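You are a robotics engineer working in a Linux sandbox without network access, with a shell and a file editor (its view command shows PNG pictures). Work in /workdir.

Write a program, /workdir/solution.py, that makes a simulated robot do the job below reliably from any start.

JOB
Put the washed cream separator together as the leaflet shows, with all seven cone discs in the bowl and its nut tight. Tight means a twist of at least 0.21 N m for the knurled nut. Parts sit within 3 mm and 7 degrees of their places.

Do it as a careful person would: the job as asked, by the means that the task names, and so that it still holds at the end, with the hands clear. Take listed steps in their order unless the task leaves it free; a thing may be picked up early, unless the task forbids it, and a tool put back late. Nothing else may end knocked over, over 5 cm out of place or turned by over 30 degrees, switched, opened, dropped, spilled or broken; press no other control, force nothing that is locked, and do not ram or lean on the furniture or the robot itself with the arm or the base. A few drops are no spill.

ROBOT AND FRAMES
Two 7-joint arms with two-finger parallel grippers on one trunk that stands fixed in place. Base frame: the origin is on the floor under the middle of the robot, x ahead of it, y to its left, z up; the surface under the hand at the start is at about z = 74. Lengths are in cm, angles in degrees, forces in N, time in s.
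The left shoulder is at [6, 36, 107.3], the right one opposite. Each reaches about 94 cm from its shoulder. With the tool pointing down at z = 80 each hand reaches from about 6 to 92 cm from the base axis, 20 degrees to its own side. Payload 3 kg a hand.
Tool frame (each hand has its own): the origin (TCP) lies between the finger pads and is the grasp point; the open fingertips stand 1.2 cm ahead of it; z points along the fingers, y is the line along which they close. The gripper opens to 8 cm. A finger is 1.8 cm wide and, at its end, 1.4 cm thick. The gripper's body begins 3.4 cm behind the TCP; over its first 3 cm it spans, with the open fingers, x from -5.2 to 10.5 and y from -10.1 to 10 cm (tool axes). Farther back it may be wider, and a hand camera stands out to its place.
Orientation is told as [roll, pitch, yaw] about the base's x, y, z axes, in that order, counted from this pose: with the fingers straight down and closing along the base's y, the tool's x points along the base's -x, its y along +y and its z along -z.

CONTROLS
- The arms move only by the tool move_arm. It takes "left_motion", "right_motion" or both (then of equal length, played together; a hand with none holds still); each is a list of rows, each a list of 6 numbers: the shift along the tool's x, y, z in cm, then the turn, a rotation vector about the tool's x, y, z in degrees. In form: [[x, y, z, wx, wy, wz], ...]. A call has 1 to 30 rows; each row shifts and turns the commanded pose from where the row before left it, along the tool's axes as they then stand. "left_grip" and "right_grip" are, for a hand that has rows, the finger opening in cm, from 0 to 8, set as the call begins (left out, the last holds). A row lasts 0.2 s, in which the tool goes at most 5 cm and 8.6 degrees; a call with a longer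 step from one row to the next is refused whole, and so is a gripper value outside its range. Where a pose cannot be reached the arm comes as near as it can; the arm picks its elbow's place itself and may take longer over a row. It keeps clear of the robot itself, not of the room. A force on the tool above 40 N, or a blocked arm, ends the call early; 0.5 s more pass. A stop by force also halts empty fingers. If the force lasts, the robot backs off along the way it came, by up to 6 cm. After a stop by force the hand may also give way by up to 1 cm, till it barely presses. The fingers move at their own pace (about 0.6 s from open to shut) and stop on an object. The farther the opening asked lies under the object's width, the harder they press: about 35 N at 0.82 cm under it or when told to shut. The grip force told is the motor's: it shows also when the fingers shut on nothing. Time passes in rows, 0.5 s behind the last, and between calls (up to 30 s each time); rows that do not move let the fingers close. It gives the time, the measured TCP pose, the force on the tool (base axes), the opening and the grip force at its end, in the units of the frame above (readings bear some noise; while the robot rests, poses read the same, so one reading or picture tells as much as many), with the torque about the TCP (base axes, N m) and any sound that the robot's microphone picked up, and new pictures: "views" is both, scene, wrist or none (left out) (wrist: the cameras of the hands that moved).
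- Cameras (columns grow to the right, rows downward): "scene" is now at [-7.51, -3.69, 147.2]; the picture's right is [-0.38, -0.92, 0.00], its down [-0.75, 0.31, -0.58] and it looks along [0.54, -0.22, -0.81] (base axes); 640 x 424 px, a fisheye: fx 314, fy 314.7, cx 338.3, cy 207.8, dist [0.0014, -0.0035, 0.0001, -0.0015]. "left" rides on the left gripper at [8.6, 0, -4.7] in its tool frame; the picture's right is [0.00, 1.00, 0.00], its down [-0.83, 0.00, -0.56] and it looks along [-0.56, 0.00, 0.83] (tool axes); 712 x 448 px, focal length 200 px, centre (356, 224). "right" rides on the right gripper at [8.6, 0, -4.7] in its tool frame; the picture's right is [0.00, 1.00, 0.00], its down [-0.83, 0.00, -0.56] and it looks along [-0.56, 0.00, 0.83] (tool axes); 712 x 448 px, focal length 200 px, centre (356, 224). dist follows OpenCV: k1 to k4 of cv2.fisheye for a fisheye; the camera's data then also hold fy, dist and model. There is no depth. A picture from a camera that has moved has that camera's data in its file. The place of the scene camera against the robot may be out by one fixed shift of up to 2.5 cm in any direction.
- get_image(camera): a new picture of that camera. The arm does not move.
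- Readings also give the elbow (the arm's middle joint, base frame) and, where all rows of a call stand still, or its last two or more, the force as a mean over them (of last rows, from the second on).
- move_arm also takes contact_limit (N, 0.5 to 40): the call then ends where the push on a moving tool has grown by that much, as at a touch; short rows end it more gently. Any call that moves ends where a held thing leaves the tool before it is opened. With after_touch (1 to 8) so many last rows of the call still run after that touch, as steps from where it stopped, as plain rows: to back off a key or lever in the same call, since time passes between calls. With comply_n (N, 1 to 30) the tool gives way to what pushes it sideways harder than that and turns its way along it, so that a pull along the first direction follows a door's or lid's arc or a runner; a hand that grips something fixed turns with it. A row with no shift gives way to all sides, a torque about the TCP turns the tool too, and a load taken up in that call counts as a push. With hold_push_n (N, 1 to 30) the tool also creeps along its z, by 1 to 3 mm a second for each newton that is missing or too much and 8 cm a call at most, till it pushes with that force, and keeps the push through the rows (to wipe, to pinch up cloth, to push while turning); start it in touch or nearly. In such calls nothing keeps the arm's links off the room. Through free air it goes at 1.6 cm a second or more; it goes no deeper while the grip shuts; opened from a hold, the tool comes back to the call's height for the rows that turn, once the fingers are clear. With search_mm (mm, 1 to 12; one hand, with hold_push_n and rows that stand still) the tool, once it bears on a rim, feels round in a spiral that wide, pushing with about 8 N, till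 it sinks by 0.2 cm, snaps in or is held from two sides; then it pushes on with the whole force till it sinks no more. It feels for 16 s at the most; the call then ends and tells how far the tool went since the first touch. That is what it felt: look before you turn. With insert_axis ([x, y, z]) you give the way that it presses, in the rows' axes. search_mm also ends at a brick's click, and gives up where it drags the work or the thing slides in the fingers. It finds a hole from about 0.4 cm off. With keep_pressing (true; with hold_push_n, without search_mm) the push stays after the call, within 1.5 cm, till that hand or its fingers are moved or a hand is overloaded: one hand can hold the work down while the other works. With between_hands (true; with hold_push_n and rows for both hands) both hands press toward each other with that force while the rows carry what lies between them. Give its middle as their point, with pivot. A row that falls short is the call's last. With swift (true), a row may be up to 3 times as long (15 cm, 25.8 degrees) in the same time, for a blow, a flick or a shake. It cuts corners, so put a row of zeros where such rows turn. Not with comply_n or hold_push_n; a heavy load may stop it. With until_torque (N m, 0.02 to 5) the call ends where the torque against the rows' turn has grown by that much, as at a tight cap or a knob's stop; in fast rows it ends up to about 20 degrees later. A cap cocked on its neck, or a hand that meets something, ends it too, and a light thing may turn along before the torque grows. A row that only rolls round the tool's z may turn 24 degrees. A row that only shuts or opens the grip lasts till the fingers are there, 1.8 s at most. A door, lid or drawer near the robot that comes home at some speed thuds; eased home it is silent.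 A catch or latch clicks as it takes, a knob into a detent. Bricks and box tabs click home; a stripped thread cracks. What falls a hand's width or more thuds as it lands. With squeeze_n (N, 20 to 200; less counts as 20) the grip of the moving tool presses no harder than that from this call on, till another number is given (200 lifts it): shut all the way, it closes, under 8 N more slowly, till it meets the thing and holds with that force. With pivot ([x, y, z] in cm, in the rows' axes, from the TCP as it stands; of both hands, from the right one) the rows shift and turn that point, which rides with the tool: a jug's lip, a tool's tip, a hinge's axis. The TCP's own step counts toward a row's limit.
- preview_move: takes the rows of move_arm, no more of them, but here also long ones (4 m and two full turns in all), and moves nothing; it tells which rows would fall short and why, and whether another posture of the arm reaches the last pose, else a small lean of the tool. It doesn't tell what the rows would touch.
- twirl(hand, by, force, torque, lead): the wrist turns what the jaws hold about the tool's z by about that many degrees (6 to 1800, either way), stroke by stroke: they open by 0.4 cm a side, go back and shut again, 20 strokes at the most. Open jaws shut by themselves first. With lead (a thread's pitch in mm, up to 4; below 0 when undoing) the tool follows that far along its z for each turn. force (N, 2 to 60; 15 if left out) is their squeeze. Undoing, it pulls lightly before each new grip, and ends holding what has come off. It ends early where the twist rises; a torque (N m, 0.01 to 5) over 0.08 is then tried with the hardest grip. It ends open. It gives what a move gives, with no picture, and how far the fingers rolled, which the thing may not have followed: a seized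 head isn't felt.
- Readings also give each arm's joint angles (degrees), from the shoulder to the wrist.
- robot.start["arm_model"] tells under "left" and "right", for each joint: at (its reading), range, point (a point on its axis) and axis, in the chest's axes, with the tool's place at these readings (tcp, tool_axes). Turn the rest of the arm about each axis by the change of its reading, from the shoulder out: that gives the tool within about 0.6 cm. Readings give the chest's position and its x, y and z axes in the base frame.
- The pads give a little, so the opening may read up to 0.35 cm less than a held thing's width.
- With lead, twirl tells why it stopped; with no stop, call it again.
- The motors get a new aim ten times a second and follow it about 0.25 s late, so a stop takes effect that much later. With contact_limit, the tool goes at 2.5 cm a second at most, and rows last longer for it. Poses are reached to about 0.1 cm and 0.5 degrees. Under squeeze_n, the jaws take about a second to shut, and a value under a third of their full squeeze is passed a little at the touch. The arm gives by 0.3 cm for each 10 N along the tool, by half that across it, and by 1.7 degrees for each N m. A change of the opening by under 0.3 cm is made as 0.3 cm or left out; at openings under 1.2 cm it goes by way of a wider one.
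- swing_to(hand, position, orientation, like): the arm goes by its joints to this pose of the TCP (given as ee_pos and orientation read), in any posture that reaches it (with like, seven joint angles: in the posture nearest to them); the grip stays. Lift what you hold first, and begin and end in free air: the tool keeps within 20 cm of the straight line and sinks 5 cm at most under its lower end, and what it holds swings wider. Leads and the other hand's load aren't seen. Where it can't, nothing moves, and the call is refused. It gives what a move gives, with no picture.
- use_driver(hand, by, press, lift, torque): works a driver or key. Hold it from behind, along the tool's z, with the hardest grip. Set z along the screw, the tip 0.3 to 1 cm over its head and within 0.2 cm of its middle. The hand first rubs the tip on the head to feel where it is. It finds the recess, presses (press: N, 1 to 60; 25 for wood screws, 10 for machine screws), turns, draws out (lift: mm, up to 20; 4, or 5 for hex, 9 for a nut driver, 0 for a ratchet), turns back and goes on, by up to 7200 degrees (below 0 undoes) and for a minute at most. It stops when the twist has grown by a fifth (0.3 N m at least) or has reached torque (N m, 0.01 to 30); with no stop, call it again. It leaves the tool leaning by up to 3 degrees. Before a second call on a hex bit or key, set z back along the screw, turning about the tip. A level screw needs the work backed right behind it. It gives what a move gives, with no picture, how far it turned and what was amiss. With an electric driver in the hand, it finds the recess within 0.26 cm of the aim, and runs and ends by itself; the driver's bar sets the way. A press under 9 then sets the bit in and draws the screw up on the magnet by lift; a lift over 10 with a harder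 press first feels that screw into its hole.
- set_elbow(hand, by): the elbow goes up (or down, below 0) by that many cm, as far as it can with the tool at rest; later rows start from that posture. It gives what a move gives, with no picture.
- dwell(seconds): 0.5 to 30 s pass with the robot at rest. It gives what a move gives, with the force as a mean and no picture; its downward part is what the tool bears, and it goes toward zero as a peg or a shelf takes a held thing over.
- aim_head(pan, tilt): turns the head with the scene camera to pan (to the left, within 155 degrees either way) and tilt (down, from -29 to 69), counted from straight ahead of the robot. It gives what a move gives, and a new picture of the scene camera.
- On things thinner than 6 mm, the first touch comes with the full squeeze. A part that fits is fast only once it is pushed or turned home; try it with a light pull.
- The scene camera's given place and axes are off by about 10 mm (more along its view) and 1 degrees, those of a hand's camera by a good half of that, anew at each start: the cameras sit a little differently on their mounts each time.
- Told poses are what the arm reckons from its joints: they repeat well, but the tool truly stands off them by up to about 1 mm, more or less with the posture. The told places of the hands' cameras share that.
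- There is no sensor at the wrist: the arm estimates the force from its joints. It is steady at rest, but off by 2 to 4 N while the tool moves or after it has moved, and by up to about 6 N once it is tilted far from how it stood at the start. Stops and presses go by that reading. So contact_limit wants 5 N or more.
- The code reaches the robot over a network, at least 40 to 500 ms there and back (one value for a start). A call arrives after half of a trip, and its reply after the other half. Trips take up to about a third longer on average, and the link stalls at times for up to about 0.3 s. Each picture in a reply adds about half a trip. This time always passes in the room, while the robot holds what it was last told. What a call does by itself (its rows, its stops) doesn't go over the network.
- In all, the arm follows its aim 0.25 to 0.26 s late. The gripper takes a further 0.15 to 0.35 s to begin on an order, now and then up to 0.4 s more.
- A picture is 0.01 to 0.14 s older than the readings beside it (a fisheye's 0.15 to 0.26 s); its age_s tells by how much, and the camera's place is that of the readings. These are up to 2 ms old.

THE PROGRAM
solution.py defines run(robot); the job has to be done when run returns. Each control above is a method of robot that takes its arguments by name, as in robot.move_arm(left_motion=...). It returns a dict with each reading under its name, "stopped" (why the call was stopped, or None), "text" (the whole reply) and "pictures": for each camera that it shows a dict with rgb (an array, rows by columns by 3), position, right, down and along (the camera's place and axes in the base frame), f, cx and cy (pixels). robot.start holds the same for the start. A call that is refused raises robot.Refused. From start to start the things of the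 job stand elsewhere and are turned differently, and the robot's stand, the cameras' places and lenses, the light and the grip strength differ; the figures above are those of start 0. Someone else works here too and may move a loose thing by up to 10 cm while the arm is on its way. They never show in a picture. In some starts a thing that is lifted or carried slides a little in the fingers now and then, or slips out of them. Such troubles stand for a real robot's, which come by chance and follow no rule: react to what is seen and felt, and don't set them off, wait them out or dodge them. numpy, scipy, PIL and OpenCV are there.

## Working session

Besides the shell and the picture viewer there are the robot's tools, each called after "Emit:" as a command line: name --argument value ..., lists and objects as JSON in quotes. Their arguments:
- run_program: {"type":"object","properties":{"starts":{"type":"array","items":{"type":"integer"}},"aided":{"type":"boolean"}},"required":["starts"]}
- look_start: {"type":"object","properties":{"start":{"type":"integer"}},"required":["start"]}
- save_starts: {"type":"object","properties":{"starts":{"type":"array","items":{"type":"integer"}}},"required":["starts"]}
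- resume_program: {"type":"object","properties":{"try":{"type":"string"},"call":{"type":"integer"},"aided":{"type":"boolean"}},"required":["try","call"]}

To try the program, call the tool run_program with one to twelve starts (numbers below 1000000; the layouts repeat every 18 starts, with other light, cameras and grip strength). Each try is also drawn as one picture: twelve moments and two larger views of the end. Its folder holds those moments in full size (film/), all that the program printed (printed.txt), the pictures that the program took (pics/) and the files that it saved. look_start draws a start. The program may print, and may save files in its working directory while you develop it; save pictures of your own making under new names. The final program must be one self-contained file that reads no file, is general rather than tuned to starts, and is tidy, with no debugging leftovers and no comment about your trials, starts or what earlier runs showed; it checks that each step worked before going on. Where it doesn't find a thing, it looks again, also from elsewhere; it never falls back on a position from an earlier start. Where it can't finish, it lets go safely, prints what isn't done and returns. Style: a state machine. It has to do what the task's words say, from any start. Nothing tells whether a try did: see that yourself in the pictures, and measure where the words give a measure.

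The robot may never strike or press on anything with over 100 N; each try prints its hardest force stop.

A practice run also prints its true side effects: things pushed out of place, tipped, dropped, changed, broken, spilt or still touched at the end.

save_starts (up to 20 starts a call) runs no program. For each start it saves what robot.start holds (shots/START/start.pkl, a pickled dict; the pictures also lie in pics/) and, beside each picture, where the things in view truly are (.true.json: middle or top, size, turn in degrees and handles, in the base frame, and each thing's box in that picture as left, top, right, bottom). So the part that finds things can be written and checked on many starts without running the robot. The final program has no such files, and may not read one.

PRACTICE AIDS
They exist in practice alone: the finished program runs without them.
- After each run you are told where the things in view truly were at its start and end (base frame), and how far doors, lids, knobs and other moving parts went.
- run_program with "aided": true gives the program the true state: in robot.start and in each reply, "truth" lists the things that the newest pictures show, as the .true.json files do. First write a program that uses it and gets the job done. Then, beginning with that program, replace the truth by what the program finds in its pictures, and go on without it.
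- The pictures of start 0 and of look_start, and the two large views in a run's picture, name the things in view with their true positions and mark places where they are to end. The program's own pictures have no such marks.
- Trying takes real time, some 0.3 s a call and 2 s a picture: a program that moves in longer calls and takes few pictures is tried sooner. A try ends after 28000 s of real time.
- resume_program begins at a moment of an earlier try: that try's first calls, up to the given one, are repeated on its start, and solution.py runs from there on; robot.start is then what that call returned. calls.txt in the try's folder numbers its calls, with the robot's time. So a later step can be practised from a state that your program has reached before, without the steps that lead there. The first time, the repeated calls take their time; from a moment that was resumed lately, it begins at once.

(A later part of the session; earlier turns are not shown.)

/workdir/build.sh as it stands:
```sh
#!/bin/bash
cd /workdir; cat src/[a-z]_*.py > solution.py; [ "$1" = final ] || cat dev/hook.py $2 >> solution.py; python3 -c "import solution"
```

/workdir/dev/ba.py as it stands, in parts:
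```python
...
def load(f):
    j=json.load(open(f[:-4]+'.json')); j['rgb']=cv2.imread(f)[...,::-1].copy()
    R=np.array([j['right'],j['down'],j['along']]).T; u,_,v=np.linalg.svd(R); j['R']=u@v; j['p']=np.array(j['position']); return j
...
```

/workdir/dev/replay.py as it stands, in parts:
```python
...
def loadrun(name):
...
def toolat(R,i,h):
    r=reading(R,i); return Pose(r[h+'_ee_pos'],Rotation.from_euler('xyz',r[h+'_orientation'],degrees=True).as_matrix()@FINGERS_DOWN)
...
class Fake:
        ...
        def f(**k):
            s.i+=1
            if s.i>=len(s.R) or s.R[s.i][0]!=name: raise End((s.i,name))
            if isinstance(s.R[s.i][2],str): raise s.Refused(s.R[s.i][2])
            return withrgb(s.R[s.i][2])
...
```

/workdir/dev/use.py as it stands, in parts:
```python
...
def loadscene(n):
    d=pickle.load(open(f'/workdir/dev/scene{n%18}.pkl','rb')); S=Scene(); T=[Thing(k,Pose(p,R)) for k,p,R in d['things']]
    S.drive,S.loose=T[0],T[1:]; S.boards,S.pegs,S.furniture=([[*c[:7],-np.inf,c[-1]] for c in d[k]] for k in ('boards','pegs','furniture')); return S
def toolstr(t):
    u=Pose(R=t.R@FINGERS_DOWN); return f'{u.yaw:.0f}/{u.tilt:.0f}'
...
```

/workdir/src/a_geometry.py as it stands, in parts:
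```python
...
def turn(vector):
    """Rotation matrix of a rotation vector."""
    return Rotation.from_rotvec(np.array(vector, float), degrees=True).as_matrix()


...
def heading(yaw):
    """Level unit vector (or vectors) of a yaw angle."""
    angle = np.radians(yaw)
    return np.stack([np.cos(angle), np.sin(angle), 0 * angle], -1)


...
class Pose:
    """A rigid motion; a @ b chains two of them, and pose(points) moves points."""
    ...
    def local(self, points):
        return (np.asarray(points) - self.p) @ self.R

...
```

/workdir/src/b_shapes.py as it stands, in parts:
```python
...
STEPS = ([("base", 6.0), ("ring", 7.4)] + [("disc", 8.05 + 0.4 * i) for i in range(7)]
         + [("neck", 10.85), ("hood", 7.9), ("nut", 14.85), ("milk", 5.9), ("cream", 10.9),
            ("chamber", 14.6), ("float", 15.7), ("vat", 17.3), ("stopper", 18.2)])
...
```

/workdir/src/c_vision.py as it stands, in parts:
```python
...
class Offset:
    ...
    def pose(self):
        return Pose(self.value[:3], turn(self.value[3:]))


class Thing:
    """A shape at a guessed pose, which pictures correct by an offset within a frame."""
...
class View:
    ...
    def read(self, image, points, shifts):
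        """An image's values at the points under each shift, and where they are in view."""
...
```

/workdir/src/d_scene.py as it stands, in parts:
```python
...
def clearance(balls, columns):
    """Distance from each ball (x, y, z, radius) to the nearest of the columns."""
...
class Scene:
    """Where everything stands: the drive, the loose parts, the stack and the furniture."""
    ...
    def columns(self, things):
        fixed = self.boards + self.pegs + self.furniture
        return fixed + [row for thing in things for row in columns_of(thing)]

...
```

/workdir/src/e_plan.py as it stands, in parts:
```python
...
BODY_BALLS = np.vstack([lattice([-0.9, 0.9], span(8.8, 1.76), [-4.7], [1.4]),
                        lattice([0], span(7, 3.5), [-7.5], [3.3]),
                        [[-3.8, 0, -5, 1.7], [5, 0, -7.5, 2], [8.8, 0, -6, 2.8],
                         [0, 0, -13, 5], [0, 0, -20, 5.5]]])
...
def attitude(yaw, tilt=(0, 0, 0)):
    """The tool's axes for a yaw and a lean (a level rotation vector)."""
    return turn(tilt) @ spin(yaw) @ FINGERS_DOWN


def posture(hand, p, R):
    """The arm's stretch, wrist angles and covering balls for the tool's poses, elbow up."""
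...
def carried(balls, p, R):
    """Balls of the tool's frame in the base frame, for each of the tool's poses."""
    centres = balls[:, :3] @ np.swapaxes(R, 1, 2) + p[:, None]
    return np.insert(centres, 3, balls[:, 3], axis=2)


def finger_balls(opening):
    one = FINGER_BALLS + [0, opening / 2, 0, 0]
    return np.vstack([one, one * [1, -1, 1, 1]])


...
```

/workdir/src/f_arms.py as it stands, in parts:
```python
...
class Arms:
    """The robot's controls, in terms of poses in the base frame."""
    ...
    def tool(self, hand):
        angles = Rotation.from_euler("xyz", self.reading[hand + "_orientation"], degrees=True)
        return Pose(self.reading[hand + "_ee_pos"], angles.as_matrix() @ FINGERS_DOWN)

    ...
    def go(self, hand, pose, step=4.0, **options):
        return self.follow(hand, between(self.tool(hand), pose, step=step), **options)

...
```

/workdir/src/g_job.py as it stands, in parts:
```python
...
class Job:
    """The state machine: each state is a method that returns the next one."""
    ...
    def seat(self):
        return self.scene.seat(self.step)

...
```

```bash
cd /workdir; python3 dev/odd.py '026_*' | cut -c1-190; echo; grep -n "STEP 16" runs/026_start72/log.txt; sed -n '/STEP 16/,$p' runs/026_start72/log.txt | cut -c1-230 | head -40
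```

```text
== 026_start72
 #222 twirl [65.89 -6.92 89.72] w 4.23 TIGHT {'fingers rolled': 550.0, 'strokes': 5}
STEP 11 nut try 1 #201 left across [54.27 -6.74 73.95] 30/0 -38/0 cost 1.11
 twist 0.31 [(0.01, -10.9), (-0.06, -15.9), (0.25, -20.4), (-0.05, -20.9)]
STEP 12 milk try 1 #240 right channel [78.3 -27.33 74.04] 29/0 -45/0 cost 1.14
 #246 refit_held milk score 0.36 d [-0.08 0.1 -0.05] rot [-0.3 -0.3 -0.3]
 #249 refit_held milk score 0.34 d [-0.03 -0.05 -0.] rot [-0.1 -0. 0.1]
STEP 17 stopper try 1 #322 left across [74.13 20.15 75.08] -30/8 -38/8 cost 1.80
 #340 [66.5 -7.35 97.89] w 1.75 row 25 (left hand): TOUCH
 #341 refit_held stopper score 0.50 d [0.69 0.03 -1.55] rot [-1. 24.3 0.4]
 foot 0.46 xy [-1.23 0.98]
 #345 refit_seated stopper score 0.02 d [0.03 -0.02 0.74] rot [0.3 0.4 -0.]
 #348 refit_seated stopper score 0.02 d [-0.02 -0.04 0.74] rot [0.5 -0.2 0.]
 #351 refit_seated stopper score 0.01 d [0.03 -0.03 0.77] rot [0.4 0.4 0.]
 !! check -> find #352 w 8.01
 #370 anyhow stopper 3 at [65.94 -6.97 95.98] -> [64.69 -5.27 93.49] tilt 80 score 0.31
 #385 anyhow stopper 3 at [65.94 -6.97 95.98] -> [64.91 -5.22 93.44] tilt 80 score 0.33
 #387 [57.91 -13.65 97.14] w 8.01 in row 18 (right hand): the force on the tool passed its limit at 40 N (the readings are from after the stop)
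 #394 anyhow stopper 3 at [73.67 -6.92 75.87] -> [72.38 -8.34 76.84] tilt 45 score 0.10
 #403 anyhow stopper 3 at [90.39 -0.55 78.62] -> [91.55 -0.37 76.65] tilt 43 score 0.13
 #418 anyhow stopper 3 at [65.94 -6.97 95.98] -> [65.08 -5.13 93.42] tilt 91 score 0.34
 #427 anyhow stopper 3 at [77.41 -72.14 79.28] -> [78.63 -73.48 80.89] tilt 71 score 0.10
 #436 anyhow stopper 3 at [73.09 -9.58 77.14] -> [74.11 -9.82 76.45] tilt 31 score 0.09
 #451 anyhow stopper 3 at [65.94 -6.97 95.98] -> [65.02 -5.1 93.28] tilt 85 score 0.48
 !! find -> judge #452 w 8.01
 !! judge -> choose #452 w 8.01
== 026_start73
 #205 twirl [56. -1.95 89.76] w 4.11 TIGHT {'fingers rolled': 505.0, 'strokes': 6}
STEP 11 nut try 1 #185 left across [48.05 38.79 74.02] 60/16 -38/16 cost 4.85
 twist 0.55 [(0.17, -37.8), (0.55, -41.8), (0.72, -46.6), (0.13, -47.6)]
STEP 12 milk try 1 #217 right channel [64.53 -18.99 74.02] 41/0 -45/0 cost 4.01
 #223 refit_held milk score 0.35 d [0. -0.01 -0.05] rot [0.1 -0.3 0.6]
 #226 refit_held milk score 0.32 d [-0.03 -0.05 -0.04] rot [0. -0.3 -0.1]
== 026_start74
STEP 0 nut try 1 #32 right across [83.94 -4.76 74.] -165/23 75/23 cost 15.41 ASIDE [47.97 -16.03 73.96]
STEP 0 base try 2 #44 right across [54.56 -5.68 73.99] 30/0 30/0 cost 0.27
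 #216 twirl [65.99 -1.98 89.69] w 4.21 TIGHT {'fingers rolled': 549.0, 'strokes': 5}
STEP 11 nut try 1 #195 left across [47.97 -16.03 73.96] -53/0 -30/0 cost 1.46
 twist 0.31 [(-0.04, -3.8), (0.14, -8.3), (0.41, -12.8), (-0.06, -13.5)]
STEP 12 milk try 1 #234 right wall [77.72 -23.53 74.06] 8/0 67/0 cost 4.29 ASIDE [51.97 -12.03 73.97]
STEP 12 milk try 2 #247 left channel [51.97 -12.03 73.97] -45/0 -45/0 cost 0.52
STEP 13 cream try 1 #264 right channel [61.35 -23.84 73.99] 40/8 45/8 cost 1.91
 #270 refit_held cream score 0.25 d [0.03 -0.04 -0.14] rot [0.1 -0.9 -0.]
STEP 16 vat try 1 #312 right wall [78.58 -42.29 74.11] -15/0 23/0 cost 0.00
 #318 refit_held vat score 0.51 d [0.37 -0.01 0.13] rot [0.2 -0.1 -0.1]
== 026_start75
STEP 0 nut try 1 #33 left across [42.8 -1.74 73.98] -165/23 -45/23 cost 16.66 ASIDE [35.08 4.07 73.96]
 #39 refit_held nut score 0.34 d [-0.09 0.05 -0.03] rot [-0.1 -1.5 0.]
STEP 0 base try 2 #45 left across [65.61 2.76 74.06] -30/0 -38/0 cost 0.07
 #238 twirl [51. -2.09 89.8] w 4.09 TIGHT {'fingers rolled': 474.0, 'strokes': 5}
STEP 11 nut try 1 #217 left across [35.08 4.07 73.96] -45/8 -38/8 cost 2.94
 twist 0.46 [(0.26, 19.2), (0.29, 14.8), (0.37, 10.0), (-0.2, 8.9)]
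STEP 12 milk try 1 #253 right channel [60.94 -12.68 74.05] 107/0 -45/0 cost 6.45
 #259 refit_held milk score 0.25 d [-0.04 0.06 0.19] rot [0.1 1.4 -0.9]
 #262 refit_held milk score 0.26 d [0.03 0.04 0.15] rot [0.2 1.1 0.2]
STEP 13 cream try 1 #269 right channel [42.37 -23.53 73.99] 89/16 45/16 cost 6.48
 #278 refit_held cream score 0.41 d [0.32 -0.07 -0.93] rot [-0.3 -7.8 0.5]
STEP 16 vat try 1 #320 right wall [59.32 -36.04 74.06] 53/0 30/0 cost 0.39
 #326 refit_held vat score 0.56 d [-0.54 0.07 0.01] rot [0. -0.2 0.3]
== 026_start76
STEP 0 base try 1 #33 left across [89.21 16.28 74.06] -38/23 -53/23 cost 15.74
 #210 twirl [66.03 -12.02 89.73] w 4.11 TIGHT {'fingers rolled': 512.0, 'strokes': 5}
STEP 11 nut try 1 #190 right across [51.4 -10.1 73.95] 30/8 22/8 cost 1.66
 twist 0.25 [(0.14, -10.8), (0.09, -15.6), (0.01, -20.6), (-0.05, -20.6)]
STEP 12 milk try 1 #228 right channel [75.37 -22.86 74.05] 88/0 -45/0 cost 1.04
 #234 refit_held milk score 0.37 d [0.07 -0.08 0.02] rot [0.3 0. 0.5]
 #237 refit_held milk score 0.36 d [0.04 -0.09 -0.06] rot [0.1 -0.6 0.4]
STEP 13 cream try 1 #244 right channel [59.05 -30.65 74.] 110/0 45/0 cost 1.77
 #253 refit_held cream score 0.34 d [0.03 -0.08 -0.01] rot [-0. 0. 0.4]
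STEP 15 float try 1 #275 right across [78.01 -12.77 74.03] -52/16 22/16 cost 12.28
STEP 17 stopper try 1 #313 left across [78.98 17.99 75.07] -15/8 -38/8 cost 4.36
 #314 refit stopper score 0.60 d [-0.2 0.32 0.] rot [-0. 0. -0.]
== 026_start77
STEP 0 milk try 1 #32 right channel [78.25 -10.94 74.04] 73/8 -0/8 cost 4.48 ASIDE [51.99 -2.03 73.96]
 #38 refit_held milk score 0.35 d [-0.08 -0.04 0.16] rot [0. 1.2 0.]
STEP 0 base try 2 #45 left across [83.55 7.44 74.04] -23/16 -37/16 cost 8.14
 #48 refit base score 0.03 d [0.84 -0.19 0.01] rot [-1.2 0. -0.]
 !! approach -> find #49 w 5.00
 #66 anyhow base 3 at [82.22 1. 78.62] -> [82.18 0.99 78.7] tilt 0 score 0.56
 !! find -> judge #67 w 8.00
 !! judge -> choose #67 w 8.00
STEP 0 base try 3 #68 left across [82.18 1. 74.1] -22/16 -37/16 cost 10.30
 #240 twirl [66.06 -1.99 89.78] w 4.18 TIGHT {'fingers rolled': 487.0, 'strokes': 5}
STEP 11 nut try 1 #219 left across [52.52 -12.55 73.93] -45/16 -120/16 cost 5.61
 twist 0.38 [(-0.1, -3.5), (0.27, -7.7), (0.43, -12.5), (-0.08, -13.1)]
STEP 12 milk try 1 #259 left channel [51.99 -2.03 73.96] -0/0 -45/0 cost 1.49
 #265 refit_held milk score 0.35 d [0.05 -0.05 -0.17] rot [-0.1 -1.3 0.1]
 #268 refit_held milk score 0.32 d [0.01 -0.04 -0.06] rot [-0.2 -0.5 0.]
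STEP 17 stopper try 1 #340 left across [73.98 28.44 75.08] -8/0 -30/0 cost 0.38
 #341 refit stopper score 0.64 d [-0.32 0.18 0.] rot [0. 0. -0.]
== 026_start78
STEP 0 cream try 1 #33 left wall [59.49 -6.5 73.97] -84/0 7/0 cost 4.70 ASIDE [56.99 -9.04 73.99]
STEP 0 base try 2 #45 left across [87.77 4.17 74.04] -30/29 -52/29 cost 23.27
STEP 3 disc try 1 #109 left across [67.52 30.39 76.13] -23/0 -30/0 cost 0.79
 #115 refit_held disc score 0.46 d [0.09 -0.02 0.] rot [-0.6 -3.2 -0.]
STEP 10 hood try 1 #200 left across [90.92 52.82 74.] 15/29 -75/29 cost 16.23
 #233 twirl [71. 2.98 89.67] w 4.20 TIGHT {'fingers rolled': 494.0, 'strokes': 6}
STEP 11 nut try 1 #213 left across [53.58 7.37 73.98] -30/0 -30/0 cost 1.51
 twist 0.46 [(0.44, -63.1), (0.58, -67.4), (0.66, -72.2), (0.12, -73.2)]
STEP 12 milk try 1 #252 right channel [79.81 -12.02 74.01] 38/0 -45/0 cost 2.30
 #258 refit_held milk score 0.37 d [0.08 -0.03 -0.01] rot [0.2 -0.2 0.1]
 #261 refit_held milk score 0.35 d [0. 0.06 0.03] rot [0.1 0.3 -0.1]
STEP 13 cream try 1 #268 right channel [56.99 -9.04 73.99] -0/8 45/8 cost 1.79
 #274 refit_held cream score 0.31 d [0.09 -0.02 -0.69] rot [-0.1 -5.5 0.1]
 #277 refit_held cream score 0.30 d [-0.03 -0. 0.14] rot [-0. 1.2 -0.1]
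STEP 16 vat try 1 #317 right wall [84.24 -35.94 74.05] 53/0 90/0 cost 0.33
 #323 refit_held vat score 0.54 d [-0.35 -0.1 0.09] rot [-0.3 -0.1 0.1]
== 026_start80
STEP 0 hood try 1 #33 left across [87.48 1.6 73.99] -23/34 -52/34 cost 24.48 ASIDE [72.96 47.98 73.93]
STEP 0 milk try 2 #46 right wall [76.17 -19.1 74.04] -10/0 30/0 cost 4.57 ASIDE [73.03 -24.02 74.01]
STEP 0 base try 3 #59 left across [89.74 26.22 73.99] 15/23 -52/23 cost 12.19
 #227 twirl [71.02 -1.9 89.64] w 4.22 TIGHT {'fingers rolled': 518.0, 'strokes': 5}
STEP 11 nut try 1 #206 left across [53.95 2.44 73.99] -143/8 -30/8 cost 2.44
 twist 0.56 [(0.03, 25.2), (0.39, 21.2), (0.64, 16.4), (0.03, 15.3)]
STEP 12 milk try 1 #239 right channel [73.03 -24.02 74.01] -45/0 -45/0 cost 1.53
 #245 refit_held milk score 0.32 d [-0.08 -0.02 0.06] rot [0. 0.5 0.4]
 #248 refit_held milk score 0.28 d [0.01 -0.02 -0.02] rot [-0. -0. -0.1]
STEP 13 cream try 1 #255 right channel [57.81 -14.13 74.01] 104/0 45/0 cost 1.58
 #261 refit_held cream score 0.32 d [0.08 -0.01 -0.08] rot [0.1 -1. -0.4]
 #264 refit_held cream score 0.35 d [0.01 -0.03 -0.] rot [-0. -0. 0.1]
STEP 15 float try 1 #286 right across [61.06 -2.4 74.03] 0/16 45/16 cost 12.45
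STEP 16 vat try 1 #303 right wall [93.91 -36.24 74.08] 45/23 8/23 cost 12.39
 #309 refit_held vat score 0.54 d [-0.38 -0.01 0.25] rot [-1. 0.3 -0.3]
== 026_start81
STEP 0 milk try 1 #32 right wall [69.52 -38.65 74.03] -58/0 30/0 cost 4.51 ASIDE [70.02 -35.06 73.99]
STEP 0 float try 2 #46 left across [57.25 -13.9 74.02] 7/16 -90/16 cost 15.84 ASIDE [67.91 30.94 73.97]
STEP 0 base try 3 #59 right across [81.26 -21.26 74.03] 7/8 15/8 cost 1.98
STEP 4 disc try 1 #122 right across [58.87 9.03 76.11] 75/0 15/0 cost 0.96
 #127 [64.19 -10.9 91.85] w 2.45 row 14 (right hand): the held thing left the tool {'heard': 'thud'}
 #128 refit_held disc score 0.04 d [0.01 0.06 0.] rot [0.1 -0.6 -0.]
 !! carry -> lost #129 w 2.45
 !! lost -> find #131 w 6.67
 #149 anyhow disc 3 at [69.83 0.5 74.85] -> [69.66 0.54 74.79] tilt 5 score 0.69
 !! find -> judge #150 w 8.00
 !! judge -> choose #150 w 8.00
STEP 4 disc try 2 #152 right across [50.04 14.64 76.06] 45/0 15/0 cost 2.25

98:STEP 16 vat try 1 #304 t 670 real 1654 right wall [ 83.64 -47.85  74.09] -68/0 22/0 cost 0.17 
STEP 16 vat try 1 #304 t 670 real 1654 right wall [ 83.64 -47.85  74.09] -68/0 22/0 cost 0.17 
  #305 refit vat score 0.69 d [ 0.01  0.   -0.04] rot [ 0.   0.1 -0.3] 
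  #310 refit_held vat score 0.47 d [-0.03 -0.04  0.02] rot [0.2 0.5 0.2] 
  #312 move_arm [ 68.49 -13.21  96.82] w 0.28 stopped in row 10 (right hand): TOUCH 
  foot 0.07 xy [-0.    0.01]
  #315 refit_seated vat score 0.44 d [ 0.04 -0.    0.2 ] rot [ 0.   0.7 -0. ] 
STEP 17 stopper try 1 #322 t 705 real 1708 left across [74.13 20.15 75.08] -30/8 -38/8 cost 1.80 
  #323 refit stopper score 0.61 d [0.04 0.15 0.  ] rot [ 0.  0. -0.] 
  #328 refit_held stopper score 0.61 d [ 0.03 -0.04  0.01] rot [ 0.6 -0.7 -0.1] 
  #331 refit_held stopper score 0.50 d [-0.01  0.05 -0.02] rot [-0.  0.  0.] 
  #333 move_arm [ 65.96  -7.02 100.71] w 1.68 stopped in row 8 (left hand): TOUCH 
  #336 move_arm [ 65.89  -7.   100.72] w 1.68 stopped in row 7 (left hand): TOUCH 
  #340 move_arm [66.5  -7.35 97.89] w 1.75 stopped in row 25 (left hand): TOUCH 
  #341 refit_held stopper score 0.50 d [ 0.69  0.03 -1.55] rot [-1.  24.3  0.4] 
  foot 0.46 xy [-1.23  0.98]
  #345 refit_seated stopper score 0.02 d [ 0.03 -0.02  0.74] rot [ 0.3  0.4 -0. ] 
  #348 refit_seated stopper score 0.02 d [-0.02 -0.04  0.74] rot [ 0.5 -0.2  0. ] 
  #351 refit_seated stopper score 0.01 d [ 0.03 -0.03  0.77] rot [0.4 0.4 0. ] 
  !! check -> find #352 w 8.01
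  #370 anyhow stopper 3 at [65.94 -6.97 95.98] -> [64.69 -5.27 93.49] tilt 80 score 0.31 
  #385 anyhow stopper 3 at [65.94 -6.97 95.98] -> [64.91 -5.22 93.44] tilt 80 score 0.33 
  #387 move_arm [ 57.91 -13.65  97.14] w 8.01  in row 18 (right hand): the force on the tool passed its limit at 40 N (the readings are from after the stop) 
  #394 anyhow stopper 3 at [73.67 -6.92 75.87] -> [72.38 -8.34 76.84] tilt 45 score 0.10 
  #403 anyhow stopper 3 at [90.39 -0.55 78.62] -> [91.55 -0.37 76.65] tilt 43 score 0.13 
  #418 anyhow stopper 3 at [65.94 -6.97 95.98] -> [65.08 -5.13 93.42] tilt 91 score 0.34 
  #427 anyhow stopper 3 at [ 77.41 -72.14  79.28] -> [ 78.63 -73.48  80.89] tilt 71 score 0.10 
  #436 anyhow stopper 3 at [73.09 -9.58 77.14] -> [74.11 -9.82 76.45] tilt 31 score 0.09 
  #451 anyhow stopper 3 at [65.94 -6.97 95.98] -> [65.02 -5.1  93.28] tilt 85 score 0.48 
  !! find -> judge #452 w 8.01
  !! judge -> choose #452 w 8.01
```

View /workdir/runs/026_start72/film.png

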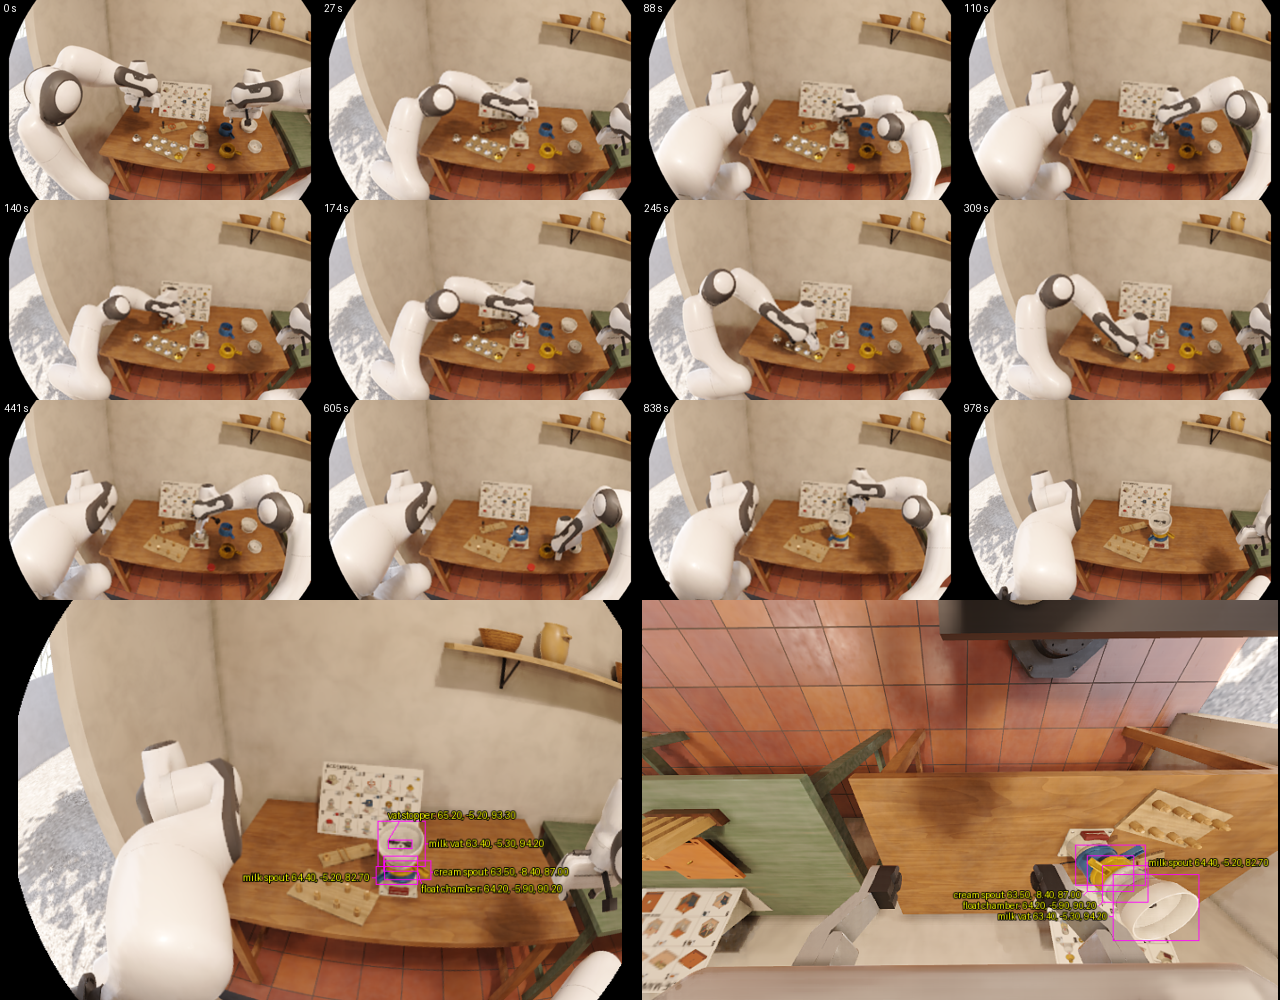

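```bash
cd /workdir; export OMP_NUM_THREADS=1; cat dev/rec.py dev/crop.py dev/replay.py; python3 dev/rec.py 026_start72 329 344; python3 dev/rec.py 026_start72 380 390 -j; python3 dev/crop.py 026_start72:328,331,341,345
```

```text
import sys; exec(open('/workdir/dev/use.py').read())
R=pickle.load(open(f'/workdir/runs/{sys.argv[1]}/rec.pkl','rb'))
a,b=(int(x) for x in sys.argv[2:4]) if len(sys.argv)>3 else (0,len(R))
for i,(n,k,r) in list(enumerate(R))[a:b]:
    if isinstance(r,str): print(i,n,r[:100]); continue
    if n in('preview_move','get_image'): print(i,n,k.get('camera',''),'' if n=='get_image' else 'every row' in r['text']); continue
    for h in HANDS:
        if h+'_motion' in k or k.get('hand')==h:
            t=Pose(r[h+'_ee_pos'],Rotation.from_euler('xyz',r[h+'_orientation'],degrees=True).as_matrix()@FINGERS_DOWN)
            po=posture(h,t.p[None],t.R[None])
            print(i,h[0],'t%.0f'%r['t'],len(k.get(h+'_motion',[])),t.p,toolstr(t),'w',r[h+'_gripper_width'],'F',np.round(r[h+'_ft_force']),*(['J',np.round(r[h+'_joint angles']),'roll %.0f'%po[2][0]] if '-j' in sys.argv else []),{a:b for a,b in k.items() if 'motion' not in a and a!='insert_axis'} or '',(r['stopped'] or '')[-30:])
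# crop.py run:call[,call..] ... : middle parts of hand pictures
exec(open('/workdir/dev/replay.py').read()); ims=[]; wide='-w' in sys.argv
for a in sys.argv[1:]:
    if a[0]=='-': continue
    n,cs=a.split(':'); R=loadrun(n)
    for i in map(int,cs.split(',')):
        while isinstance(R[i][2],str) or not R[i][2]['pictures']: i-=1
        for h,p in withrgb(R[i][2])['pictures'].items():
            im=p['rgb'][::-1,::-1]; ims.append(label((im if wide else im[20:320,206:506]).copy(),f'{n[4:]} {i}'))
sheet(ims,min(len(ims),2 if wide else 5))
# helpers to work on a recorded run
exec(open('/workdir/dev/use.py').read())
def loadrun(name):
    d=f'/workdir/runs/{name}'; R=pickle.load(open(d+'/rec.pkl','rb'))
    for h in HANDS+('scene',):
        fs=[(f,json.load(open(f[:-4]+'.json'))) for f in sorted(glob.glob(d+f'/pics/*_{h}.png'),key=lambda f:int(os.path.basename(f).split('_')[0]))]; i=0
        for n,k,r in R:
            if not isinstance(r,str) and h in r['pictures']:
                p=r['pictures'][h]
                for j in range(i,len(fs)):
                    if 'position' not in fs[j][1] or length(np.array(fs[j][1]['position'])-p['position'])<.03: p['file']=fs[j][0]; i=j+1; break
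    return R
def withrgb(r):
    r=dict(r); r['pictures']={h:dict(p,rgb=cv2.imread(p['file'])[...,::-1].copy()) for h,p in r['pictures'].items() if 'file' in p}; return r
def reading(R,i):
    while isinstance(R[i][2],str) or 'left_ee_pos' not in R[i][2]: i-=1
    return R[i][2]
def toolat(R,i,h):
    r=reading(R,i); return Pose(r[h+'_ee_pos'],Rotation.from_euler('xyz',r[h+'_orientation'],degrees=True).as_matrix()@FINGERS_DOWN)
def viewat(R,i,h,m):
    p=withrgb(R[i][2])['pictures'][h]; v=View(p,m,reading(R,i)[h+'_gripper_width']); v.raw=p['rgb']; v.i=i; v.truth=R[i][2].get('truth'); return v
def viewsof(R,h,m,a=0,b=10**6):
    return [viewat(R,i,h,m) for i in range(a,min(b,len(R))) if not isinstance(R[i][2],str) and h in R[i][2]['pictures']]
class End(Exception): pass
class Fake:
    class Refused(Exception): pass
    def __init__(s,R): s.R=R; s.i=0; s.start=withrgb(R[0][2])
    def __getattr__(s,name):
        def f(**k):
            s.i+=1
            if s.i>=len(s.R) or s.R[s.i][0]!=name: raise End((s.i,name))
            if isinstance(s.R[s.i][2],str): raise s.Refused(s.R[s.i][2])
            return withrgb(s.R[s.i][2])
        return f
def surveyed(R):
    J=Job(Fake(R)); J.survey(); return J
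def err(t,tr):
    E=[t.pose([2.5*(t.kind in SPOUT_YAW),0,t.shape.height/2])-x['centre'] for x in tr or [] if KN.get(x['name'])==t.kind]
    return min(E,key=length) if E else None
329 l t721 1 [ 66.03  -7.02 106.22] -38/7 w 1.68 F [-0. -2.  0.]  
330 l t724 9 [ 66.04  -7.04 101.94] -37/7 w 1.68 F [ 0. -1.  1.] {'contact_limit': 7.0} 
331 get_image left 
332 l t725 2 [ 65.93  -7.05 101.1 ] -38/7 w 1.68 F [-0. -1.  0.] {'contact_limit': 7.0} 
333 l t728 16 [ 65.96  -7.02 100.71] -38/7 w 1.68 F [ 0. -1. -0.] {'contact_limit': 6} , as far along as the tool got
334 l t728 1 [ 65.95  -7.02 101.12] -38/7 w 1.68 F [ 1. -1. -1.]  
335 l t729 1 [ 65.84  -6.97 101.16] -37/8 w 1.68 F [ 1. -1. -1.] {'contact_limit': 7.0} 
336 l t731 16 [ 65.89  -7.   100.72] -37/8 w 1.68 F [ 0. -1.  0.] {'contact_limit': 6} , as far along as the tool got
337 l t732 1 [ 65.91  -7.05 101.14] -37/8 w 1.71 F [ 0. -0. -3.]  
338 l t733 1 [ 66.01  -7.06 101.27] -37/8 w 1.71 F [ 1. -0. -1.] {'contact_limit': 7.0} 
339 l t737 17 [66.11 -7.14 98.94] -38/7 w 1.71 F [ 1. -3.  2.] {'contact_limit': 6} 
340 l t743 25 [66.5  -7.35 97.89] -38/9 w 1.75 F [ 1. -0.  2.] {'contact_limit': 31} , as far along as the tool got
341 get_image left 
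342 l t745 4 [66.52 -7.57 97.93] -38/9 w 1.75 F [-0. -0.  0.]  
343 l t746 1 [66.49 -7.61 97.83] -38/9 w 3.22 F [-0. -0.  1.] {'left_grip': 3.2} 
380 preview_move  True
381 r t812 11 [ 63.49  -8.08 107.79] 26/0 w 8.01 F [ 0.  1. -0.] J [ -2.  18.  32.  96. -10.  68.   7.] roll 0 {'right_grip': 8.0} 
382 get_image right 
383 preview_move  True
384 r t816 13 [ 66.47  -9.63 107.82] 101/0 w 8.01 F [-1.  1. -1.] J [ -9.  24.  40.  90. -16.  71. -68.] roll 0 {'right_grip': 8.0} 
385 get_image right 
386 preview_move  True
387 r t833 20 [ 57.91 -13.65  97.14] 23/30 w 8.01 F [-2. -1.  2.] J [ -8.   5.  29. 142. -14.   3.  10.] roll 3 {'right_grip': 8.0} d pose is now the measured one
388 get_image right 
389 preview_move  True
```

View /workdir/pics/m.png

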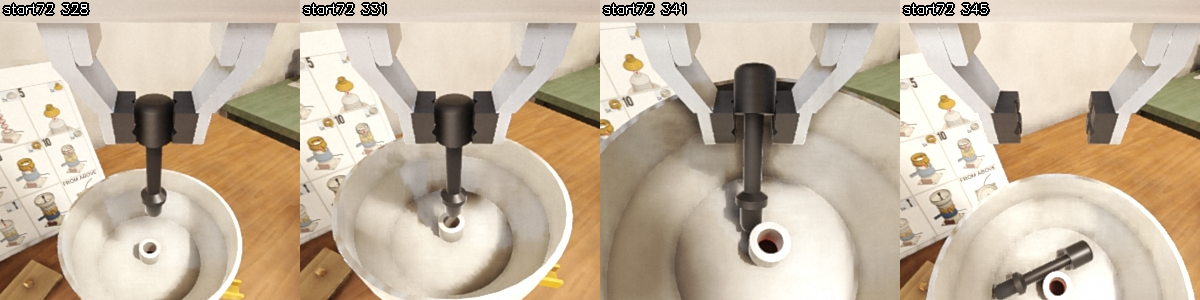

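```bash
cd /workdir; export OMP_NUM_THREADS=1; cat > /tmp/b.py <<'EOF'
exec(open('/workdir/dev/replay.py').read())
R=loadrun('026_start72'); t=toolat(R,386,'right'); print(R[387][2]['text'][:500])
S=loadscene(72); S.stack=[Thing(STEPS[i][0],S.seat(i)) for i in range(17)]; S.loose=[]; C=S.columns(S.things)
for i,row in enumerate(R[387][1]['right_motion']):
    t=t@Pose(row[:3],turn(row[3:])); p,r=t.p[None],t.R[None]; cb=clearance(carried(BODY_BALLS,p,r),C)[0]
    print(i+1,t.p,toolstr(t),t.R[:,2],'body %.2f'%cb.min(),BODY_BALLS[cb.argmin()],'fing %.2f'%clearance(carried(finger_balls(8),p,r),C).min(),'arm %.2f'%clearance(posture('right',p,r).balls,C).min())
EOF
python3 /tmp/b.py; python3 dev/crop.py 026_start72:385,388 -w; for f in runs/02[136]_*/log.txt; do echo -n "$(basename $(dirname $f) | cut -c10-):$(sed -n '/STEP 17/,$p' $f | grep -c TOUCH) "; done
```

```text
t: 832.6
left_ee_pos: [31.92, 41.0, 107.94]
left_orientation: [-0.4, -0.1, 0.3]
left_ft_force: [-1.3, -0.4, -0.1]
left_wrist_torque: [0.2, -0.04, -0.03]
left_gripper_width: 8.01
left_gripper_force: 0.1
left_joint angles: [-42.4, -62.0, 26.2, 161.5, 23.8, 78.9, -34.0]
left_elbow: [-9.58, 16.81, 128.7]
right_ee_pos: [57.91, -13.65, 97.14]
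right_orientation: [0.1, -30.1, 23.4]
right_ft_force: [-1.8, -0.6, 2.4]
right_wrist_torque: [0.27, -0.18, 0.14]
right_gripper_width: 8.01
right_gripper_force: 0.
1 [ 66.47  -9.63 107.82] 101/0 [-0. -0. -1.] body 13.64 [-0.9  -7.04 -4.7   1.4 ] fing 9.14 arm 25.42
2 [ 65.85  -9.92 107.12] 95/2 [ 0.03  0.01 -1.  ] body 12.77 [-0.9   7.04 -4.7   1.4 ] fing 8.28 arm 24.54
3 [ 65.24 -10.21 106.43] 90/4 [ 0.07  0.03 -1.  ] body 11.90 [-0.9   7.04 -4.7   1.4 ] fing 7.40 arm 23.72
4 [ 64.62 -10.5  105.73] 84/6 [ 0.1   0.04 -0.99] body 11.06 [ 0.9   5.28 -4.7   1.4 ] fing 6.55 arm 22.94
5 [ 64.01 -10.8  105.04] 79/8 [ 0.13  0.06 -0.99] body 10.27 [ 0.9   5.28 -4.7   1.4 ] fing 5.74 arm 22.23
6 [ 63.39 -11.09 104.34] 73/11 [ 0.17  0.07 -0.98] body 9.53 [ 0.9   5.28 -4.7   1.4 ] fing 4.99 arm 21.59
7 [ 62.78 -11.38 103.65] 68/13 [ 0.2   0.09 -0.98] body 8.85 [ 0.9   3.52 -4.7   1.4 ] fing 4.30 arm 21.03
8 [ 62.16 -11.67 102.95] 62/15 [ 0.24  0.1  -0.97] body 8.20 [ 0.9   3.52 -4.7   1.4 ] fing 3.67 arm 20.54
9 [ 61.55 -11.96 102.26] 57/17 [ 0.27  0.11 -0.96] body 7.62 [ 0.9   3.52 -4.7   1.4 ] fing 3.13 arm 20.14
10 [ 60.93 -12.25 101.56] 51/19 [ 0.3   0.13 -0.94] body 7.13 [ 0.9   3.52 -4.7   1.4 ] fing 2.59 arm 19.83
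11 [ 60.32 -12.54 100.87] 45/21 [ 0.33  0.14 -0.93] body 6.64 [-0.9   3.52 -4.7   1.4 ] fing 2.16 arm 19.62
12 [ 59.7  -12.84 100.17] 40/24 [ 0.37  0.16 -0.92] body 6.24 [-0.9   3.52 -4.7   1.4 ] fing 1.85 arm 19.50
13 [ 59.09 -13.13  99.48] 34/26 [ 0.4   0.17 -0.9 ] body 5.91 [-0.9   1.76 -4.7   1.4 ] fing 1.71 arm 19.48
14 [ 58.47 -13.42  98.78] 29/28 [ 0.43  0.18 -0.88] body 5.70 [-0.9   1.76 -4.7   1.4 ] fing 1.75 arm 19.56
15 [ 57.86 -13.71  98.09] 23/30 [ 0.46  0.2  -0.87] body 5.58 [-0.9   3.52 -4.7   1.4 ] fing 1.94 arm 19.74
16 [ 57.86 -13.71  98.09] 23/30 [ 0.46  0.2  -0.87] body 5.58 [-0.9   3.52 -4.7   1.4 ] fing 1.94 arm 19.74
17 [ 57.86 -13.71  95.84] 23/30 [ 0.46  0.2  -0.87] body 3.69 [-3.8  0.  -5.   1.7] fing 1.93 arm 18.56
18 [ 57.86 -13.71  93.59] 23/30 [ 0.46  0.2  -0.87] body 1.96 [-3.8  0.  -5.   1.7] fing 1.93 arm 13.67
19 [ 57.86 -13.71  91.34] 23/30 [ 0.46  0.2  -0.87] body 1.10 [-3.8  0.  -5.   1.7] fing 1.93 arm 16.71
20 [ 57.86 -13.71  89.09] 23/30 [ 0.46  0.2  -0.87] body 1.09 [-3.8  0.  -5.   1.7] fing 1.93 arm 16.07
36:1 38:1 40:1 41:1 42:1 43:1 44:1 45:1 46:0 47:1 48:1 49:1 50:1 51:9 52:1 53:1 57:1 64:1 72:3 73:1 74:1 75:1 76:1 77:1 78:1 80:1 81:0 
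```

View /workdir/pics/m.png

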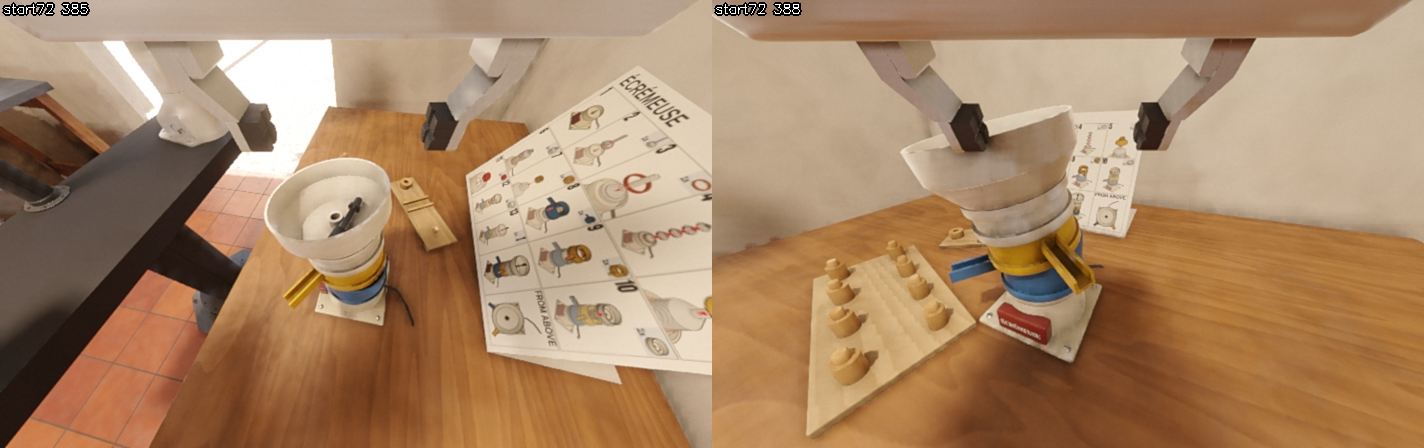

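```bash
cd /workdir; export OMP_NUM_THREADS=1; cat > /tmp/b.py <<'EOF'
exec(open('/workdir/dev/replay.py').read())
R=loadrun('026_start72'); t=toolat(R,386,'right'); print(R[387][2]['text'][500:1400]); print(R[386][2]['text'][:400]); print(R[0][2]['arm_model']['right']['range'])
rim=np.array([66,-7,97.5])+6.9*heading(np.arange(170,260,15))
for i,row in enumerate(R[387][1]['right_motion']):
    t=t@Pose(row[:3],turn(row[3:])); p,r=t.p[None],t.R[None]
    if i>13: po=posture('right',p,r); print(i+1,t.p,'bend',po.bend,'tw',po.twist,'st',po.stretch,t.local(rim).round(1).tolist())
EOF
python3 /tmp/b.py; sed -n 380,392p runs/026_start72/calls.txt | cut -c1-150; ls runs/026_start72/film
```

```text
0
right_joint angles: [-8.1, 5.0, 29.3, 142.2, -13.5, 3.4, 10.2]
right_elbow: [16.41, -33.4, 138.21]
right joints allow a turn about the tool's z of: [120.0, -260.0]
chest position: [0.01, -0.0, 107.29]
chest axes: [[1.0, 0.0, 0.0001], [0.0, 1.0, 0.0], [-0.0001, 0.0, 1.0]]
head pan, tilt: [10.6, 30.4]
stops so far: 1, the hardest at 40 N
stopped in row 18 (right hand): the force on the tool passed its limit at 40 N (the readings are from after the stop); the commanded pose is now the measured one
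every row is in reach
[[-164.0, 164.0], [-99.0, 99.0], [-164.0, 164.0], [6.0, 174.0], [-164.0, 164.0], [-33.0, 179.0], [-209.0, 119.0]]
15 [ 57.86 -13.71  98.09] bend [4.81] tw [0.] st [38.72] [[-3.5, 6.7, 2.7], [-2.8, 5.1, 2.3], [-2.5, 3.3, 2.1], [-2.6, 1.5, 2.2], [-3.1, -0.2, 2.5], [-4.0, -1.6, 3.0]]
16 [ 57.86 -13.71  98.09] bend [4.81] tw [0.] st [38.72] [[-3.5, 6.7, 2.7], [-2.8, 5.1, 2.3], [-2.5, 3.3, 2.1], [-2.6, 1.5, 2.2], [-3.1, -0.2, 2.5], [-4.0, -1.6, 3.0]]
17 [ 57.86 -13.71  95.84] bend [1.36] tw [0.] st [38.53] [[-4.6, 6.7, 0.7], [-3.9, 5.1, 0.3], [-3.6, 3.3, 0.2], [-3.8, 1.5, 0.2], [-4.3, -0.2, 0.5], [-5.1, -1.6, 1.1]]
18 [ 57.86 -13.71  93.59] bend [-2.03] tw [180.] st [38.48] [[-5.7, 6.7, -1.2], [-5.1, 5.1, -1.6], [-4.8, 3.3, -1.8], [-4.9, 1.5, -1.7], [-5.4, -0.2, -1.4], [-6.3, -1.6, -0.9]]
19 [ 57.86 -13.71  91.34] bend [17.86] tw [0.] st [54.09] [[-6.9, 6.7, -3.2], [-6.2, 5.1, -3.5], [-5.9, 3.3, -3.7], [-6.0, 1.5, -3.7], [-6.5, -0.2, -3.4], [-7.4, -1.6, -2.8]]
20 [ 57.86 -13.71  89.09] bend [15.26] tw [0.] st [53.88] [[-8.0, 6.7, -5.1], [-7.3, 5.1, -5.5], [-7.0, 3.3, -5.7], [-7.1, 1.5, -5.6], [-7.6, -0.2, -5.3], [-8.5, -1.6, -4.8]]
380 809.7 s preview_move
381 812.5 s move_arm
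382 812.6 s get_image
383 812.8 s preview_move
384 816.0 s move_arm
385 816.1 s get_image
386 828.4 s preview_move
387 832.6 s move_arm
388 832.7 s get_image
389 833.0 s preview_move
390 838.0 s move_arm
391 838.1 s get_image
392 838.3 s preview_move
00_0s.png
01_27s.png
02_88s.png
03_110s.png
04_140s.png
05_174s.png
06_245s.png
07_309s.png
08_441s.png
09_605s.png
10_838s.png
11_978s.png
```

```bash
cd /workdir; export OMP_NUM_THREADS=1; python3 - <<'EOF'
import pickle
R=pickle.load(open('/workdir/runs/026_start72/rec.pkl','rb'))
rows=[[round(x,4) for x in r] for r in R[387][1]['right_motion']]
open('/workdir/dev/x_hit.py','w').write('''
ROWS=%r
def run(robot):
    A=Arms(robot,Scene())
    def show(tag,r):
        tr=[(t['name'][:9],t['centre'],t['tilt']) for t in r.get('truth',[]) if t['name']=='milk vat']
        print(tag,r['t'],r['right_ee_pos'],r['right_orientation'],r['right_ft_force'],r['right_joint angles'],(r['stopped'] or '')[:70],tr)
    robot.aim_head(pan=-8,tilt=35)
    A.go('left',Pose([52,18,100],attitude(-90,[-35,0,0])))
    show('a',robot.move_arm(right_motion=ROWS[:12],views='scene'))
    show('b',robot.move_arm(right_motion=ROWS[12:16],views='scene')); robot.get_image(camera='left')
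    for i in range(8):
        r=robot.move_arm(right_motion=[[x/6 for x in ROWS[17]]]*3,contact_limit=7); show('c%%d'%%i,r)
        if i%%2 or r['stopped']: print([(t['centre'],t['tilt']) for t in robot.get_image(camera='left').get('truth',[]) if t['name']=='milk vat'])
        if r['stopped']: break
'''%rows)
EOF
./build.sh dev dev/x_hit.py
```

```text
(no output)
```

Emit:
resume_program --try "026_start72" --call 384 --aided true

```text
start 72: the program ran to its end; ended at 828 s after 7 calls; force stops 0; side effects: separator vat is still touched; picture: runs/027_start72/film.png
truly, at the start (base frame, cm): bowl base middle [80.5, -8.8, 78.6], turned 111.0 degrees; rubber ring middle [77.5, 14.2, 76.1], turned -61.0 degrees; cone disc middle [64.1, 23.9, 77.0], turned -108.0 degrees; cone disc middle [61.8, 17.0, 77.0], turned -108.0 degrees; cone disc middle [59.5, 10.2, 77.0], turned -108.0 degrees; cone disc middle [57.3, 3.4, 77.0], turned -108.0 degrees; cone disc middle [56.8, 26.3, 77.0], turned -108.0 degrees; cone disc middle [54.6, 19.4, 77.0], turned -108.0 degrees; cone disc middle [52.3, 12.6, 77.0], turned -108.0 degrees; necked disc middle [50.1, 5.7, 77.4], turned -108.0 degrees; bowl hood middle [59.2, 36.0, 77.0], turned 12.0 degrees; milk spout middle [76.2, -28.6, 76.8], turned -152.0 degrees; cream spout middle [57.3, -28.6, 76.2], turned -104.0 degrees; float chamber middle [62.6, -48.4, 75.7], turned 15.0 degrees; float middle [44.6, -14.8, 74.8], turned -1.0 degrees; milk vat middle [83.7, -47.9, 77.1], turned -72.0 degrees
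truly, at the end (base frame, cm): milk spout middle [64.4, -5.2, 82.7], turned 134.0 degrees; cream spout middle [63.5, -8.4, 87.0], turned -125.0 degrees; float chamber middle [64.2, -5.9, 90.2], turned 9.0 degrees; milk vat middle [63.3, -5.3, 94.1], turned 24.0 degrees; draining board middle [57.1, 14.8, 76.2], turned -108.0 degrees; small draining board middle [78.1, 13.2, 75.3], turned -61.0 degrees
a 824.2 [59.7, -12.86, 100.14] [-7.1, -22.8, 41.1] [-0.1, 1.1, 0.3] [-11.2, 4.2, 34.1, 134.2, -6.3, 18.7, -11.7]  [('milk vat', [63.3, -5.3, 94.1], 14)]
b 825.6 [57.89, -13.73, 98.02] [-0.1, -30.3, 23.5] [-0.4, 0.0, 0.4] [-9.2, 3.6, 30.9, 142.3, -9.7, 4.4, 7.2]  [('milk vat', [63.3, -5.3, 94.1], 14)]
c0 827.3 [57.89, -13.62, 97.19] [0.1, -30.3, 23.5] [-1.5, -0.5, 2.3] [-8.0, 4.9, 29.2, 142.3, -13.6, 3.2, 10.2] stopped in row 3 (right hand): the force on the tool changed by as muc [('milk vat', [63.3, -5.3, 94.1], 14)]
[([63.3, -5.3, 94.1], 14)]
```

```bash
cd /workdir; export OMP_NUM_THREADS=1; ./build.sh; cp -r src dev/old/src026; cat > dev/t_stop.py <<'EOF'
# replay runs up to the stopper's last measurement; save the state
exec(open('/workdir/dev/replay.py').read())
out={}
for name in sys.argv[1:]:
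    R=loadrun(name); F=Fake(R); J=Job(F); keep=[]
    def refit_held2(views,thing,tool,scenery,f=refit_held):
        t=f(views,thing,tool,scenery)
        if thing.kind=='stopper':
            v=views[0]; P=lambda t:(t.kind,t.pose.p,t.pose.R); h=J.hand
            keep.append(dict(name=name,i=F.i,views=[(R[F.i][2]['pictures'][h],v.mount.value,v.drift.value,v.opening)],thing=P(thing),tool=(tool.p,tool.R),others=[P(o) for o in scenery],found=P(t),after=[(n,r.get(h+'_ee_pos'),r.get('stopped')) for n,k,r in R[F.i+1:F.i+8] if n=='move_arm']))
        return t
    old=refit_held; refit_held=refit_held2
    try: J.run()
    except End as e: print('diverged',name,e)
    refit_held=old
    os.makedirs('/workdir/dev/stop',exist_ok=True); pickle.dump(keep,open(f'/workdir/dev/stop/{name}.pkl','wb')); print(name,[k['i'] for k in keep],flush=True)
    if name.endswith('81'):
        S=J.scene; P=lambda t:(t.kind,t.pose.p,t.pose.R); pickle.dump(dict(views=[],drive=P(S.drive),loose=[P(t) for t in S.loose],stack=[P(t) for t in S.stack],fixed=(S.boards,S.pegs,S.furniture),holder=S.holder.p),open('/tmp/s81.pkl','wb'))
EOF
(timeout 570 python3 dev/t_stop.py 026_start72 026_start73 026_start74 026_start75 & timeout 570 python3 dev/t_stop.py 026_start81 026_start76 026_start77 026_start78 026_start80; wait); python3 dev/crop.py 026_start72:331,345 026_start81:146,149 -w
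```

```text
Stopped: there is no way to take the cone disc. Not done: cone disc, necked disc, bowl hood, knurled nut, milk spout, cream spout, float chamber, float, milk vat, stopper.
026_start81 []
Stopped: there is no way to take the stopper. Not done: stopper.
026_start72 [328, 331, 341]
The separator is put together, and its nut is tight.
026_start76 [319, 322, 326]
The separator is put together, and its nut is tight.
026_start73 [311, 314, 318]
The separator is put together, and its nut is tight.
026_start77 [346, 349, 353]
The separator is put together, and its nut is tight.
026_start74 [336, 339, 343]
The separator is put together, and its nut is tight.
026_start78 [341, 344, 348]
The separator is put together, and its nut is tight.
026_start75 [344, 347, 351]
The separator is put together, and its nut is tight.
026_start80 [324, 327, 331]
```

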